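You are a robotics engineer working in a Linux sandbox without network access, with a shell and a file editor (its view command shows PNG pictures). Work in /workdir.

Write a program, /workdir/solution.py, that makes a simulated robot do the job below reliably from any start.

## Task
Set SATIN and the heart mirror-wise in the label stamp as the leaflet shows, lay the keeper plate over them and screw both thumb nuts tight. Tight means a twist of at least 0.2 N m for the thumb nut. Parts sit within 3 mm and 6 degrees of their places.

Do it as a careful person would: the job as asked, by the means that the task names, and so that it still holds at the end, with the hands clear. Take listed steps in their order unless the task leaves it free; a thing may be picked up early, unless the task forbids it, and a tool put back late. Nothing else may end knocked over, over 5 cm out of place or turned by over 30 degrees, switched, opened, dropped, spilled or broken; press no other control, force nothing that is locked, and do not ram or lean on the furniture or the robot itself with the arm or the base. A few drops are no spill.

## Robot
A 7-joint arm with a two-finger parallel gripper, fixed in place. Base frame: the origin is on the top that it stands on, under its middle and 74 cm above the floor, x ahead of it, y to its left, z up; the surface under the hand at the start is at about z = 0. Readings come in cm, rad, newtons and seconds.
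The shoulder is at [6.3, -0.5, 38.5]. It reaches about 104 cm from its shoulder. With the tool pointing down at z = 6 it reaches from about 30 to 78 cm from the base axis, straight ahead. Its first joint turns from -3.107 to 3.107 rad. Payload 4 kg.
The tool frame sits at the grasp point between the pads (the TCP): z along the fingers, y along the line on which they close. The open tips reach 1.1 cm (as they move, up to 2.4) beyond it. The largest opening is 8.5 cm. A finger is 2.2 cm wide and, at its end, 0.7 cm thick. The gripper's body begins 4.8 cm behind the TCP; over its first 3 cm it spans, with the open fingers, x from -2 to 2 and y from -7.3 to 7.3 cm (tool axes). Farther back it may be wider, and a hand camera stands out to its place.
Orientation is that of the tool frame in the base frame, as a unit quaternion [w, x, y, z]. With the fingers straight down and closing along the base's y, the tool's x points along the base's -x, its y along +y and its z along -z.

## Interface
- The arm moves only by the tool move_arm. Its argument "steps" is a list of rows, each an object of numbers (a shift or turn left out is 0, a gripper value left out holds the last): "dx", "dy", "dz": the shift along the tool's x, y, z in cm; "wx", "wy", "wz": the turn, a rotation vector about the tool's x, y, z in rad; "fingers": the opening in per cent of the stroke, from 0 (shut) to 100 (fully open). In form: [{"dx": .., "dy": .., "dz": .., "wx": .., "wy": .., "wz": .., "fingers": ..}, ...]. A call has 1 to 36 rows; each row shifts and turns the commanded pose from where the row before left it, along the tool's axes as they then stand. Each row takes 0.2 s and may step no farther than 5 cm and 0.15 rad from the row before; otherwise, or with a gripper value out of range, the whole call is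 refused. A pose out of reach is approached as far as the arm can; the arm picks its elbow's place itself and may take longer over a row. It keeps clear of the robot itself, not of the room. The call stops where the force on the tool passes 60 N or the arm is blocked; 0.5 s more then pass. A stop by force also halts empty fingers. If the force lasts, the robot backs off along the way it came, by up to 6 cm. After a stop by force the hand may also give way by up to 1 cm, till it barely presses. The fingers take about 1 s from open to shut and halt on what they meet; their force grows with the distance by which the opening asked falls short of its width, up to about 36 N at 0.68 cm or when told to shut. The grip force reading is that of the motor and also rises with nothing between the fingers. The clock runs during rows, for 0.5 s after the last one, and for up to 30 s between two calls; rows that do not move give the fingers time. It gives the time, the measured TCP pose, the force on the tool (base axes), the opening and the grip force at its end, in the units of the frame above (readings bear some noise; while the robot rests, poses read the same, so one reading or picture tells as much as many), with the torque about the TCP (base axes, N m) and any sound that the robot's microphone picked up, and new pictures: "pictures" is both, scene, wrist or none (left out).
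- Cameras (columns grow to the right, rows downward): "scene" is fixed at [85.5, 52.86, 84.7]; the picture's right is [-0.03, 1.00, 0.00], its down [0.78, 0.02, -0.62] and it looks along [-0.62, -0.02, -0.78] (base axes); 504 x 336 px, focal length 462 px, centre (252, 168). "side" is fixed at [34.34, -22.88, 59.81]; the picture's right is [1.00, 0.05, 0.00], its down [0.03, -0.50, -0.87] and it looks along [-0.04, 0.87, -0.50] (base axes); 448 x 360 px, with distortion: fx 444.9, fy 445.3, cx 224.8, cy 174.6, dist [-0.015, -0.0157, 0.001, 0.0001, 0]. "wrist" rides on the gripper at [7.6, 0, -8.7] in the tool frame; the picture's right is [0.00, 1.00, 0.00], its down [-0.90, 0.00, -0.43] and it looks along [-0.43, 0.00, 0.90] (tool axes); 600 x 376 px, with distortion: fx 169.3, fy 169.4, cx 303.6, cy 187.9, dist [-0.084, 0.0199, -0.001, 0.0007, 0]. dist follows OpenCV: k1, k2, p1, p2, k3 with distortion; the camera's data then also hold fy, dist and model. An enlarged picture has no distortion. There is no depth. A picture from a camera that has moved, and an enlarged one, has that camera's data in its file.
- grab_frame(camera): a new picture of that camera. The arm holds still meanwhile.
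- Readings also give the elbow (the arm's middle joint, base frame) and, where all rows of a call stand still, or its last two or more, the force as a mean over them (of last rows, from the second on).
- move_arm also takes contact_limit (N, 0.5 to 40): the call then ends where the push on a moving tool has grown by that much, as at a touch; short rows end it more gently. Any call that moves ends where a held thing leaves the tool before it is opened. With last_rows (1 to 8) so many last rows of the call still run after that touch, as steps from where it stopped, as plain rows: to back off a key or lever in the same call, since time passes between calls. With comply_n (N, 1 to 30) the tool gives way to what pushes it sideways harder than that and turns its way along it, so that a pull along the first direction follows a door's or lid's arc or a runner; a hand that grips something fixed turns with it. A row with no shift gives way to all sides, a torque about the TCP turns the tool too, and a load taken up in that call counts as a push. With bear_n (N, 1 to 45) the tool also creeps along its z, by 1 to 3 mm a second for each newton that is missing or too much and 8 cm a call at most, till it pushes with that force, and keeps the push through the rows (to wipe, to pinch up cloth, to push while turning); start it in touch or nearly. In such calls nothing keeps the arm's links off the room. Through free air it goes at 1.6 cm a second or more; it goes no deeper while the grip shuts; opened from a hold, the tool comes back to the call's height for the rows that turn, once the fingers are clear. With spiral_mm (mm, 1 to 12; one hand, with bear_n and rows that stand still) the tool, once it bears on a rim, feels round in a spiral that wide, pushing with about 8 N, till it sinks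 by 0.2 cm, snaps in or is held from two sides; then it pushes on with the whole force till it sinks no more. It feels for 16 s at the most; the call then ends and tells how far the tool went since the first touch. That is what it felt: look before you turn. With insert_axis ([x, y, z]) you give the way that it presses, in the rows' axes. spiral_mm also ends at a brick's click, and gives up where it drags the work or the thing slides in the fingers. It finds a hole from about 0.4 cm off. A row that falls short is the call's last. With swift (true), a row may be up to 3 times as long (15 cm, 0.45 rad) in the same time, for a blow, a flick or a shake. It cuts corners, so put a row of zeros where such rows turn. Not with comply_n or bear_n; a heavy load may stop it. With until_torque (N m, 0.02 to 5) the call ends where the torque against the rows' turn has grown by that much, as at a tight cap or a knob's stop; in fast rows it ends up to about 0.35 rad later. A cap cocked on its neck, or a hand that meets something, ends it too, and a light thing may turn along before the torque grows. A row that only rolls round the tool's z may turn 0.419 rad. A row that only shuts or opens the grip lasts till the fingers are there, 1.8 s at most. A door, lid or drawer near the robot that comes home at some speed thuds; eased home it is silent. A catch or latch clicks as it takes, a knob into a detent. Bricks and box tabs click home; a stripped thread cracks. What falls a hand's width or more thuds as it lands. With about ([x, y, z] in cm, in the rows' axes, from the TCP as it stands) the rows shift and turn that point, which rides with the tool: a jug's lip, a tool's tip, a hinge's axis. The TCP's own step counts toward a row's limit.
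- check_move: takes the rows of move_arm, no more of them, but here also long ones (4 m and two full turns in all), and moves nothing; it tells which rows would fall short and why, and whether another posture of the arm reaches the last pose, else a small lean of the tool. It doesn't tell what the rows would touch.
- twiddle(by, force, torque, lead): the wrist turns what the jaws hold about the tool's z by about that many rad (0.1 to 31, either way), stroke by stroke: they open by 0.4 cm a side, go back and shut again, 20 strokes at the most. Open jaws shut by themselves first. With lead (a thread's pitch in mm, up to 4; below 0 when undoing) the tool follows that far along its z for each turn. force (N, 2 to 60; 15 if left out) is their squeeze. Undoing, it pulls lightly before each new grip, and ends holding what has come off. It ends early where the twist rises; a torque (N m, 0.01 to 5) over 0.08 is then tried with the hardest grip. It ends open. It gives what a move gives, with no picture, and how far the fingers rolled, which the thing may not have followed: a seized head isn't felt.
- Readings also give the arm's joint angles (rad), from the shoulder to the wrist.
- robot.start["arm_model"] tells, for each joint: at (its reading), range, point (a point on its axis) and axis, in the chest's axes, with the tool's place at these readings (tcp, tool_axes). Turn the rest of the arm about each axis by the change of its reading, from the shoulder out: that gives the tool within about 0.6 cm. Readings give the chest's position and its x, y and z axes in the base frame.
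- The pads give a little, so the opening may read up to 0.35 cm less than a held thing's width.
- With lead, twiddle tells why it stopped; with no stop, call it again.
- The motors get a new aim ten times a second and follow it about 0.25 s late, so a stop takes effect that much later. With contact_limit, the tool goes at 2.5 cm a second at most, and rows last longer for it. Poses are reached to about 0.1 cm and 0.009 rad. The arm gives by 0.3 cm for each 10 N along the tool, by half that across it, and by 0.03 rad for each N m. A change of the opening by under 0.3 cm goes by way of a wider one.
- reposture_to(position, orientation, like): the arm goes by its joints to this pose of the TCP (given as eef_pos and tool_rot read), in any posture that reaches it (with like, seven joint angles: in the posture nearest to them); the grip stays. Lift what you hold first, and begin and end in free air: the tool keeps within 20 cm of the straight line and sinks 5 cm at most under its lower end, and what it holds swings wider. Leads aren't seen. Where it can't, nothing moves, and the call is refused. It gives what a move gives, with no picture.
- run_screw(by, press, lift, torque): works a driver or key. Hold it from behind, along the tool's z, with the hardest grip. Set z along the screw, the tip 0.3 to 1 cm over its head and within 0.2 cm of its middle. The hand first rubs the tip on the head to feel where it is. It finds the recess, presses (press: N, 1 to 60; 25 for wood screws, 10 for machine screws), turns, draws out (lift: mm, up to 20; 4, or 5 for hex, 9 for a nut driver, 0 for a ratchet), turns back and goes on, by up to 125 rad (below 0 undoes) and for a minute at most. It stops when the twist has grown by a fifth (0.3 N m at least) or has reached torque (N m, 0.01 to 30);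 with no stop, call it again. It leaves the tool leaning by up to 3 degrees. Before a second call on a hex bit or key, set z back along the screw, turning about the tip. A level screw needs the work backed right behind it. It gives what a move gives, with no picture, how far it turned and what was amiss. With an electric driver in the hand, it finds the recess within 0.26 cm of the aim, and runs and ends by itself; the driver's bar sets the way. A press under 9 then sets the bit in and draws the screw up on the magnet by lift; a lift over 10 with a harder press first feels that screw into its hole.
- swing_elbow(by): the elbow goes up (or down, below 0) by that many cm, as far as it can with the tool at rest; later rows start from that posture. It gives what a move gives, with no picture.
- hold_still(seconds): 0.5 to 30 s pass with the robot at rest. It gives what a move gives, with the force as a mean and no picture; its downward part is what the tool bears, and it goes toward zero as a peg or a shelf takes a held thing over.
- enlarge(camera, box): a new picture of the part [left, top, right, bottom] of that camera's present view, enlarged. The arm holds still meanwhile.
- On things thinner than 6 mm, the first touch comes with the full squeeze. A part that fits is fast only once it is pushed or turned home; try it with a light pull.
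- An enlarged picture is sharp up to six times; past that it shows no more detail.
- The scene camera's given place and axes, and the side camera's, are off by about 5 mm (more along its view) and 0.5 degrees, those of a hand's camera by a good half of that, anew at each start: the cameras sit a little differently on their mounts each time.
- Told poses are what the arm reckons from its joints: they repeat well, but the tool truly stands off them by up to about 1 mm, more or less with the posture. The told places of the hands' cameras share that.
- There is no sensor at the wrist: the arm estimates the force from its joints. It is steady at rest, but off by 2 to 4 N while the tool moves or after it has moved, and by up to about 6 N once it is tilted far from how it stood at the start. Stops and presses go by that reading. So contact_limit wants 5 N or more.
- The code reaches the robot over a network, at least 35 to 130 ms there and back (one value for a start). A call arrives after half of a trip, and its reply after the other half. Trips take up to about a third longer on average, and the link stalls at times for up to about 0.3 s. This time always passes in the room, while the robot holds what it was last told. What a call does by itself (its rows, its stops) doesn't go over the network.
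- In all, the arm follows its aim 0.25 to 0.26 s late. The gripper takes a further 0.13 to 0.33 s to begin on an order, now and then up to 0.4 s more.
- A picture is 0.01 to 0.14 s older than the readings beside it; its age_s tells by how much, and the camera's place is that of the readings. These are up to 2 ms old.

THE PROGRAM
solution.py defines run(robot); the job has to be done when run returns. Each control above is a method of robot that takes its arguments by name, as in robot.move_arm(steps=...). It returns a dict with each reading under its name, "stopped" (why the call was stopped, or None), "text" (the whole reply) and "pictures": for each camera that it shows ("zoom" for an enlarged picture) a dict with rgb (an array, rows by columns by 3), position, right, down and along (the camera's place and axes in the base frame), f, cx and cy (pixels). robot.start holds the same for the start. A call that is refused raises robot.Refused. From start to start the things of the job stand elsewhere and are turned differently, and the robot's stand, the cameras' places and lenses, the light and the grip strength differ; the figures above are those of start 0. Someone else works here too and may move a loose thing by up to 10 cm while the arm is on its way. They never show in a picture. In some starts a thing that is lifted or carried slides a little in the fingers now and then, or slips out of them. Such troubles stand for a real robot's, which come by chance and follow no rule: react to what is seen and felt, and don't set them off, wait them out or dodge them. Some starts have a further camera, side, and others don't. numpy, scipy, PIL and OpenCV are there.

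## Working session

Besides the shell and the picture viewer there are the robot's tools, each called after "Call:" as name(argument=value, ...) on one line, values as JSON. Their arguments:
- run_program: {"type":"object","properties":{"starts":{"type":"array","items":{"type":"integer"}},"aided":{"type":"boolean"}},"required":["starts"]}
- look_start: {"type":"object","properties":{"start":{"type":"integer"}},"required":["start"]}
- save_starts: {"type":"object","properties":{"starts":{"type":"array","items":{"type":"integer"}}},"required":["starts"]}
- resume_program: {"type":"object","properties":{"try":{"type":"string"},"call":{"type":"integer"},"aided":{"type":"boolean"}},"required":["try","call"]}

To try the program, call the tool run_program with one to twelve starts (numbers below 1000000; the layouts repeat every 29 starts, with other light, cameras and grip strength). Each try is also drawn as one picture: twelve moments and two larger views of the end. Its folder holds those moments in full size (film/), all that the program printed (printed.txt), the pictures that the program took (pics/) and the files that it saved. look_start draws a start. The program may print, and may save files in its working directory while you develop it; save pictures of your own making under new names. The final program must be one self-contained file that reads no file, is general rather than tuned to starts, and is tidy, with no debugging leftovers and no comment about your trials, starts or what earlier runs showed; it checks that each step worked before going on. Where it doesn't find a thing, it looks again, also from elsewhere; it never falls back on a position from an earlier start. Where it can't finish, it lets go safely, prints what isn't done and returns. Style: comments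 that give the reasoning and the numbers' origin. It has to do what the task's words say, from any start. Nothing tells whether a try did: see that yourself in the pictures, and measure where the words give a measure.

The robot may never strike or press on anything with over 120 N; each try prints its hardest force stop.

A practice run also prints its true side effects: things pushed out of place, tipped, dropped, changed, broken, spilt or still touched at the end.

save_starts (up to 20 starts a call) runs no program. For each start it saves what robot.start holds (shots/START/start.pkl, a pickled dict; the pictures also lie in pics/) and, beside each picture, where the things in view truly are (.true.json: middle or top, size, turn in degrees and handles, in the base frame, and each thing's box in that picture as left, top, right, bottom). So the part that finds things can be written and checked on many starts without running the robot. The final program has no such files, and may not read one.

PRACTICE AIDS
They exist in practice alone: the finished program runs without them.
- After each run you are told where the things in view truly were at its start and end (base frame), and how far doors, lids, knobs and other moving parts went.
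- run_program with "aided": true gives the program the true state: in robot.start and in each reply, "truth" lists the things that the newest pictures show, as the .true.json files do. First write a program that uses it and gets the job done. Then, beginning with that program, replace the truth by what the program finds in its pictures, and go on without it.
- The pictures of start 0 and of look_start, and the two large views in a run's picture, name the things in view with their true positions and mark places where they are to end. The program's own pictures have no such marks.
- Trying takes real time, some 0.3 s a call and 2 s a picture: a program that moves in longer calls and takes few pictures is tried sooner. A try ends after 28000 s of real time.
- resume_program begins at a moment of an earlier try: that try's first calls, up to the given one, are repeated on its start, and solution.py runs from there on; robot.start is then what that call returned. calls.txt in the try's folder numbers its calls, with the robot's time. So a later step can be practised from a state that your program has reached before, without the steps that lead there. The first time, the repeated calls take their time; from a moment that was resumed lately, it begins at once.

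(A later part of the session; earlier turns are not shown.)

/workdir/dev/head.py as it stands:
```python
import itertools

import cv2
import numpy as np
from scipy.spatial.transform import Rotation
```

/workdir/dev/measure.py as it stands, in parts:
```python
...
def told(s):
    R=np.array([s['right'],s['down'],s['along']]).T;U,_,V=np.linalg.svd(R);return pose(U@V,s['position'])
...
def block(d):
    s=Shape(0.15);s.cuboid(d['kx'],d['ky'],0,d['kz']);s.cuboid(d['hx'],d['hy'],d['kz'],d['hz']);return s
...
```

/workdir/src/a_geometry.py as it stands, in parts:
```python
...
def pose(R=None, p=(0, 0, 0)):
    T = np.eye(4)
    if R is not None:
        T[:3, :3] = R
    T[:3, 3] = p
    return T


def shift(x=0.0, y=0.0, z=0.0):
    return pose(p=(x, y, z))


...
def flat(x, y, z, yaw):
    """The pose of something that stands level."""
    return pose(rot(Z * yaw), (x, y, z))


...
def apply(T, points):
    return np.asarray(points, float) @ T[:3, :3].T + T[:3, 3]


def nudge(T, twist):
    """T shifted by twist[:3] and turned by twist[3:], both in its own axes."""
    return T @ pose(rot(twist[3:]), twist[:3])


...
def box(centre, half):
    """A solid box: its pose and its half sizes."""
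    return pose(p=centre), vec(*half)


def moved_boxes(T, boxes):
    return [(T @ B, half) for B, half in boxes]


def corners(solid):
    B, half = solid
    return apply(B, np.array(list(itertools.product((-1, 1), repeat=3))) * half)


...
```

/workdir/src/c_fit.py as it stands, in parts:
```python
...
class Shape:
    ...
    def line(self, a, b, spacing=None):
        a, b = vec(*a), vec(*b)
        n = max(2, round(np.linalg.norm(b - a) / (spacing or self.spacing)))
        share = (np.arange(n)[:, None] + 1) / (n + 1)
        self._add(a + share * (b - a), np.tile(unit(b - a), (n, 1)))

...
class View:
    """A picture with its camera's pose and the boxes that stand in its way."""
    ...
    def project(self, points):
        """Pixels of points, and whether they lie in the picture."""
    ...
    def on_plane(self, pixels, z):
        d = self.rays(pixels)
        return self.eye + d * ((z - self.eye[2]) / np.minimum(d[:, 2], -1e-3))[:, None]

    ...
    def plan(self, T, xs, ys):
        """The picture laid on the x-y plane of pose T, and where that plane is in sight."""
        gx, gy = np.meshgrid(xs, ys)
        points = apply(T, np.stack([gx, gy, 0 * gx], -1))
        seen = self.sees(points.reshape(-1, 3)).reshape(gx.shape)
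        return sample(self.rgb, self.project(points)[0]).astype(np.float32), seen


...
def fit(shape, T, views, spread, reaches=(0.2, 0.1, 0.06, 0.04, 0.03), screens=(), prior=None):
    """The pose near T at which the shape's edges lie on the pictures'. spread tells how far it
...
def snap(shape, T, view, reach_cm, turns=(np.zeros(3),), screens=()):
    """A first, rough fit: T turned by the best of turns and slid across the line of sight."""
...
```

Call:
run_program(starts=[3], aided=true)

```text
start 3: the program ran to its end; ended at 60 s after 62 calls; force stops 0; side effects: none; picture: runs/008_start3/film.png
truly, at the start (base frame, cm): type holder middle [54.1, 14.4, 3.7], turned 97.0 degrees; letter s block middle [39.2, 44.4, 2.7], turned -25.0 degrees; letter a block middle [66.4, 22.1, 2.7], turned -156.0 degrees; letter t block middle [57.7, 38.2, 2.7], turned 90.0 degrees; letter i block middle [41.3, 32.4, 2.7], turned 22.0 degrees; letter n block middle [57.1, 44.4, 2.7], turned 90.0 degrees; heart block middle [52.3, 31.2, 2.7], turned 137.0 degrees; keeper plate middle [72.4, 34.9, 2.7], turned -1.0 degrees; thumb nut middle [73.9, 14.3, 2.0], turned 159.0 degrees; thumb nut middle [70.6, 20.4, 2.0], turned -38.0 degrees; stamp kit board middle [52.5, 42.2, 1.2], turned -1.0 degrees; stamp leaflet middle [52.7, 60.6, 14.5], turned -1.0 degrees
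truly, at the end (base frame, cm): type holder middle [50.1, 22.5, 3.9], turned 138.0 degrees; letter s block middle [39.2, 44.4, 2.7], turned -25.0 degrees; letter a block middle [66.4, 22.1, 2.7], turned -156.0 degrees; letter t block middle [57.7, 38.2, 2.7], turned 90.0 degrees; letter i block middle [41.3, 32.4, 2.7], turned 22.0 degrees; letter n block middle [57.1, 44.4, 2.7], turned 90.0 degrees; heart block middle [52.3, 31.2, 2.7], turned 137.0 degrees; keeper plate middle [72.4, 34.9, 2.7], turned -1.0 degrees; thumb nut middle [73.9, 14.3, 2.0], turned 159.0 degrees; thumb nut middle [70.6, 20.4, 2.0], turned -38.0 degrees; stamp kit board middle [52.5, 42.2, 1.2], turned -1.0 degrees; stamp leaflet middle [52.7, 60.6, 14.5], turned -1.0 degrees; red scrunchie middle [8.6, 31.0, 1.4], its own corners [[7.0, 28.7, 1.4], [10.6, 29.0, 1.3], [10.3, 33.4, 1.3], [7.0, 33.3, 1.4]], 71% lying open
None [54.08 14.45  3.  ]
7.04 29.7 [-0.2, 1.2, 0.9]
[0.7, -0.2, 1.3] [-0.4, 1.7, -14.1] [-0.29, -0.01, 0.09] 7.04
[{'name': 'type holder', 'centre': [54.1, 14.4, 5.2], 'size': [18.0, 7.0, 5.4], 'yaw': 96.0, 'tilt': 1, 'foot_top_z': [2.3, 8.0]}]
stopped in row 1: the force on the tool changed by as much as was asked; the commanded pose now lies on the row's line, as far along as the tool got [50.1  22.44  3.21]
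```

```bash
cd /workdir; cat runs/008_start3/q.txt | tr -s ' '
```

```text
 [0. 0. 0.] 1 [0. 0. 0.] [4. 2. 4.] 4.5 [0.2, 0.1, -0.2]
x [0.03 0. 0. ] 1 [-0.04 0. -0.01] [4. 2. 4.] 5.3 [0.0, 0.0, -0.6]
x [0.03 0. 0. ] 1 [ 0.03 -0.04 0. ] [4. 2. 4.] 6.1 [-0.2, 0.4, -0.4]
x [0.03 0. 0. ] 1 [-0.02 -0.03 -0.01] [4. 2. 4.] 6.9 [-0.7, 0.9, -0.3]
x [0.03 0. 0. ] 1 [-0.05 -0.03 0. ] [4. 2. 4.] 7.7 [-0.9, 0.8, 0.0]
x [0.03 0. 0. ] 1 [-0.08 -0.03 0. ] [4. 2. 4.] 8.5 [-0.7, 1.3, 0.2]
x [0.03 0. 0. ] 1 [ 0.05 0.02 -0.02] [4. 2. 4.] 9.3 [0.8, 0.4, 1.4]
x [0.03 0. 0. ] 1 [ 0.01 0.02 -0.02] [4. 2. 4.] 10.1 [0.6, -0.2, 0.5]
x [0.03 0. 0. ] 1 [-0.01 0.02 -0.02] [4. 2. 4.] 10.9 [0.8, 0.0, 0.7]
y [0. 0.04 0. ] 1 [-0.02 -0.02 -0.02] [4. 2. 4.] 11.7 [0.9, 0.1, 0.4]
y [0. 0.04 0. ] 1 [ 0.01 0.05 -0.01] [4. 2. 4.] 12.5 [1.1, 0.4, -0.5]
y [0. 0.04 0. ] 1 [-0. 0. -0.02] [4. 2. 4.] 13.3 [0.5, -0.1, -0.3]
y [0. 0.04 0. ] 1 [ 0.01 -0.04 -0.01] [4. 2. 4.] 14.1 [0.8, 0.0, -0.3]
y [0. 0.04 0. ] 1 [-0.04 0.03 -0.02] [4. 2. 4.] 14.9 [1.1, 1.3, -0.6]
big [0.37 0. 0. ] 1 [-0.06 0. 0. ] [3. 3. 4.] 15.7 [0.4, 2.6, 1.7]
back [-0.37 0. 0. ] 1 [0.01 0.05 0. ] [4. 2. 4.] 16.5 [0.5, 0.4, -1.1]
big [0.61 0. 0. ] 1 [-0.03 0.05 0.02] [3. 3. 4.] 17.3 [-0.2, 2.2, 1.0]
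back [-0.61 0. 0. ] 1 [-0.02 -0.01 -0.03] [4. 2. 4.] 18.1 [-0.3, -0.4, 1.2]
big [1.03 0. 0. ] 1 [-0.06 0.02 0.01] [4. 2. 4.] 18.9 [0.7, 1.0, -0.1]
back [-1.03 0. 0. ] 1 [-0.04 0. -0.03] [4. 2. 4.] 19.7 [0.0, 1.4, -0.5]
big [1.57 0. 0. ] 1 [-0.05 0.08 -0.03] [3. 3. 4.] 20.5 [0.6, -0.3, 0.4]
back [-1.57 0. 0. ] 1 [-0.03 -0.02 -0.02] [4. 2. 4.] 21.3 [0.9, -0.3, -0.3]
big [2.21 0. 0. ] 1 [-0.06 0.03 0.03] [3. 3. 4.] 22.2 [-1.3, 0.5, 0.7]
back [-2.21 0. 0. ] 1 [0.01 0.04 0.03] [3. 0. 4.] 23.0 [0.1, -0.1, 0.7]
big [3.33 0. 0. ] 1 [-0.09 0.04 -0.05] [2. 6. 4.] 23.8 [-1.8, 0.8, -0.3]
back [-3.33 0. 0. ] 1 [-0.06 0.03 -0.02] [3. 0. 4.] 24.8 [-0.4, 1.2, 0.0]
big [4.47 0. 0. ] 1 [-0.12 -0.01 -0.03] [2. 6. 2.] 25.6 [-0.5, 0.8, -0.2]
back [-4.47 0. 0. ] 1 [-0.06 -0.03 0.01] [ 1. -1. 4.] 26.4 [1.6, 0.1, 0.0]
up [0. 0. 1.] 2 [-0.03 0.02 0.04] [3. 3. 4.] 27.4 [-0.4, 1.6, -1.2]
down [ 0. 0. -1.] 2 [-0.02 0.05 -0.03] [3. 3. 4.] 28.4 [-0.1, 0.3, 1.5]
up [0. 0. 1.] 2 [-0.04 0.03 0.03] [3. 3. 4.] 29.4 [-0.4, -0.3, 1.3]
down [ 0. 0. -1.] 2 [-0.05 0.02 -0.02] [3. 3. 4.] 30.4 [0.3, 0.6, 1.3]
up [0. 0. 1.] 2 [ 0.02 -0.03 0.03] [3. 3. 4.] 31.4 [-0.9, -0.2, -1.7]
down [ 0. 0. -1.] 2 [-0.03 0. -0.06] [3. 3. 4.] 32.4 [0.4, 1.1, 0.7]
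up [0. 0. 1.] 2 [-0.01 0.02 0.01] [3. 3. 4.] 33.4 [1.3, -0.2, -0.5]
down [ 0. 0. -1.] 2 [-0.01 0.04 -0.01] [3. 3. 4.] 34.4 [0.3, 0.6, 2.6]
lim [ 0. 0. -0.5] 1 [-0.01 0. 0. ] [3. 3. 4.] 35.2 [0.3, 0.8, -0.7]
lim [0.03 0. 0. ] 1 [-0.03 0. 0.01] [3. 3. 4.] 36.0 [0.4, -0.2, -0.8]
lim [0. 0. 0.5] 1 [-0.07 0.02 -0.03] [3. 3. 4.] 36.8 [1.1, 1.6, -1.9]
lim [ 0. 0. -0.5] 1 [-0.03 0.02 -0.01] [3. 3. 4.] 37.6 [-0.2, 0.6, -0.8]
lim [0.03 0. 0. ] 1 [-0.06 0.03 -0.02] [3. 3. 4.] 38.4 [-0.3, 0.8, -0.4]
lim [0. 0. 0.5] 1 [-0.05 0.05 0.03] [3. 3. 4.] 39.1 [0.5, 0.1, 0.5]
wz [0. 0. 0.] 1 [-0.06 0.04 0. ] [3. 3. 1.] 40.0 [0.2, 0.9, 0.2]
wz [0. 0. 0.] 1 [-0.06 0.04 0.01] [ 3. 3. -2.] 40.8 [0.0, 0.7, -0.5]
wz [0. 0. 0.] 1 [-0.06 0.04 0.01] [ 3. 3. -5.] 41.5 [-0.1, 0.6, -0.6]
wz [0. 0. 0.] 1 [-0.06 0.04 0.01] [4. 2. 0.] 42.4 [-0.6, 0.0, 0.7]
wz [0. 0. 0.] 1 [-0.06 0.04 0.01] [ 4. 2. -3.] 43.1 [-0.1, 0.1, 0.7]
comply [0.03 0. 0. ] 1 [-0.09 0.04 0.01] [ 4. 2. -3.] 44.0 [0.2, -0.2, -0.2]
comply [0.03 0. 0. ] 1 [-0.02 0. 0. ] [ 4. 2. -3.] 44.8 [-2.1, 1.7, 0.8]
comply [0.03 0. 0. ] 1 [-0.05 0. 0. ] [ 4. 2. -3.] 45.5 [-1.8, 1.7, 0.9]
```

```bash
cd /workdir; cat > dev/stand.py <<'E'
import pickle,sys
sys.path.insert(0,'dev')
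from measure import *
def P(i,c='scene'):
    s=pickle.load(open(f'shots/{i}/start.pkl','rb'));p=s['pictures'][c];return s,View(p,told(p))
def wire(im,v,b,z,col=(0,0,255),o=(0,0)):
    c=corners(b);u=(v.project(c)[0]+.5-o)*z
    for i in range(8):
        for k in(1,2,4):
            if i&k==0: cv2.line(im,tuple(u[i].astype(int)),tuple(u[i|k].astype(int)),col,1)
if __name__=='__main__':
  ims=[]
  for i in (3,7,1,9,13,19,4,15):
    s,v=P(i);xs=np.arange(-25,25,.125);ys=np.arange(-25,35,.125)
    im=v.plan(shift(z=10),xs,ys)[0][:,:,::-1].astype(np.uint8);im=(255*(im/255.)**.6).astype(np.uint8)
    for x in range(-20,25,10): cv2.line(im,((x+25)*8,0),((x+25)*8,480),(0,0,255) if x else (0,255,0))
    for y in range(-20,35,10): cv2.line(im,(0,(y+25)*8),(400,(y+25)*8),(0,0,255) if y else (0,255,0))
    ims.append(im[::-1])
  a=np.vstack([np.hstack(ims[:4]),np.hstack(ims[4:])])
  ims=[]
  for i,c in ((18,'scene'),(12,'scene'),(0,'side'),(17,'scene')):
    s,v=P(i,c);T=pose(Rotation.from_quat(np.roll(s['tool_rot'],-1)).as_matrix(),s['eef_pos'])
    u=v.project(apply(T,[0,0,-9]))[0];o=u.astype(int)-80;z=2.5
    im=cv2.warpAffine(v.rgb[:,:,::-1],np.array([[z,0,-o[0]*z],[0,z,-o[1]*z]]),(400,400),flags=cv2.INTER_CUBIC);im=(255*(im/255.)**.6).astype(np.uint8)
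    wire(im,v,moved_boxes(T,[box((8.3,0,-10.2),(2.6,2.6,2.6))])[0],z,o=o);wire(im,v,moved_boxes(T,[box((0,0,-11),(4.2,4.2,3.2))])[0],z,(0,255,0),o);wire(im,v,moved_boxes(T,[box((6,0,-17),(2,4.6,2.5))])[0],z,(255,0,0),o)
    ims.append(im)
  cv2.imwrite('dev/a.png',np.vstack([a,np.hstack(ims)]))
E
python3 dev/stand.py
```

```text
(no output)
```

View /workdir/dev/a.png

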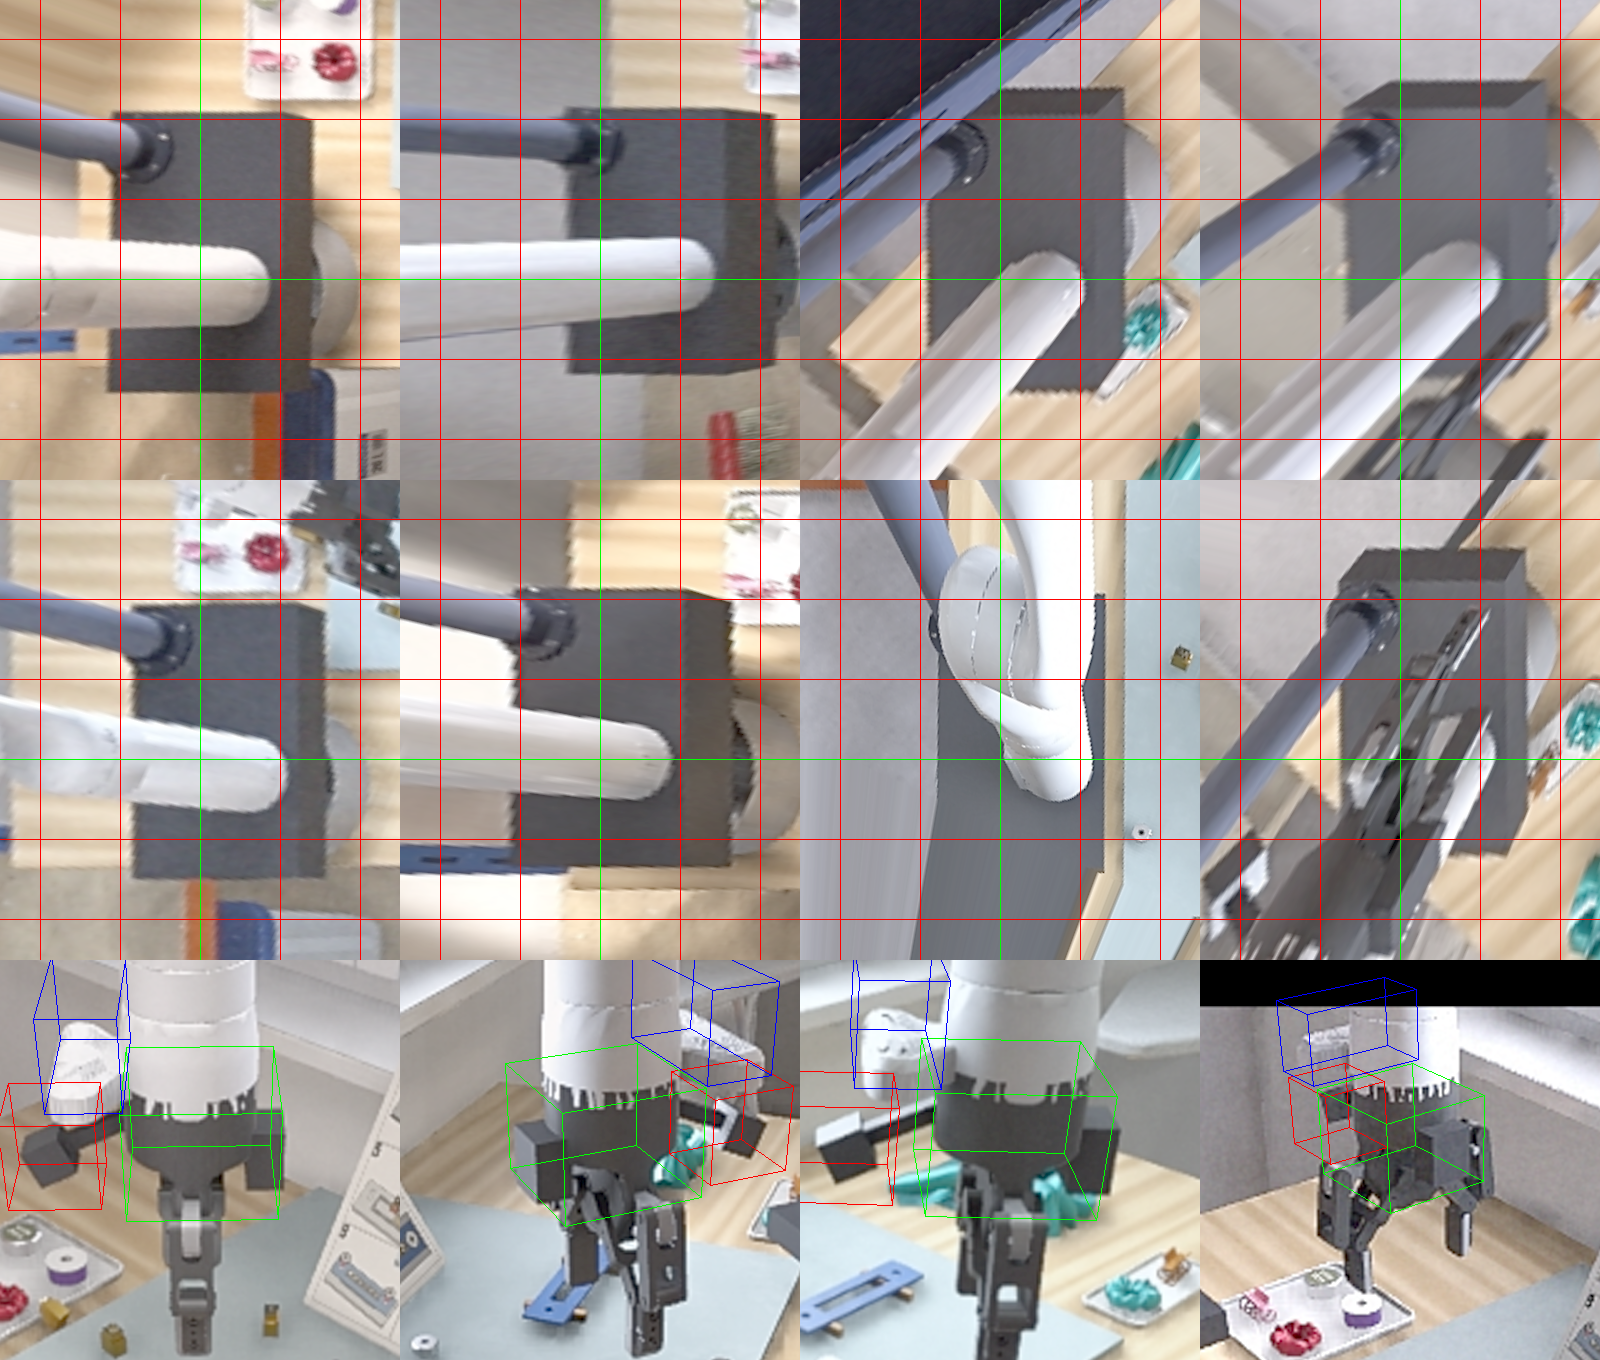

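```bash
cd /workdir; cat > dev/gl.py <<'E'
import pickle,sys
sys.path.insert(0,'dev')
from measure import *
d=dict(D,kx=.78,ky=1.18,kz=1.99,hx=.733,hy=.79,hz=2.78);sh=block(d)
S=pickle.load(open('runs/005_start0/shots.pkl','rb'));ims=[]
for s in S[14:]:
    v=View(s,nudge(told(s),np.array([-0.222,-0.237,-0.333,0.001,-0.002,0.001])));t=[t for t in s['truth'] if t['name']==s['tag']][0]
    T=flat(*t['centre'][:2],1.2,np.radians(t['yaw']))
    if s['tag']=='letter a block':
        p=v.on_plane([[535,50]],4.1)[0];T=flat(p[0],p[1],1.2,np.radians(t['yaw']))
    T=snap(sh,T,v,0.6,[Z*a for a in np.arange(-.4,.41,.05)]);T=fit(sh,T,[v],[.3,.3,.01,.001,.001,.1])
    xs=np.arange(-.8,.8,.004)+.002;im=v.plan(T@shift(z=3.03),xs,-xs)[0].astype(np.uint8)[:,:,::-1].copy()
    if s['tag']=='letter s block':
        m=im[:,:,1]>150;print('S asym',(m^m[::-1,::-1]).sum()/m.sum(), [c.mean()*.004-.8 for c in np.nonzero(m[30:-30,30:-30])]+np.array(30*.004))
    for k in range(0,400,50): cv2.line(im,(k,0),(k,400),(0,0,255) if k!=200 else (0,255,0));cv2.line(im,(0,k),(400,k),(0,0,255) if k!=200 else (0,255,0))
    ims.append(im)
cv2.imwrite('dev/a.png',np.vstack([np.hstack(ims[:3]),np.hstack(ims[3:])]))
E
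python3 dev/gl.py
```

```text
S asym 0.16360964974643347 [8.69261477e-05 3.46856287e-03]
```

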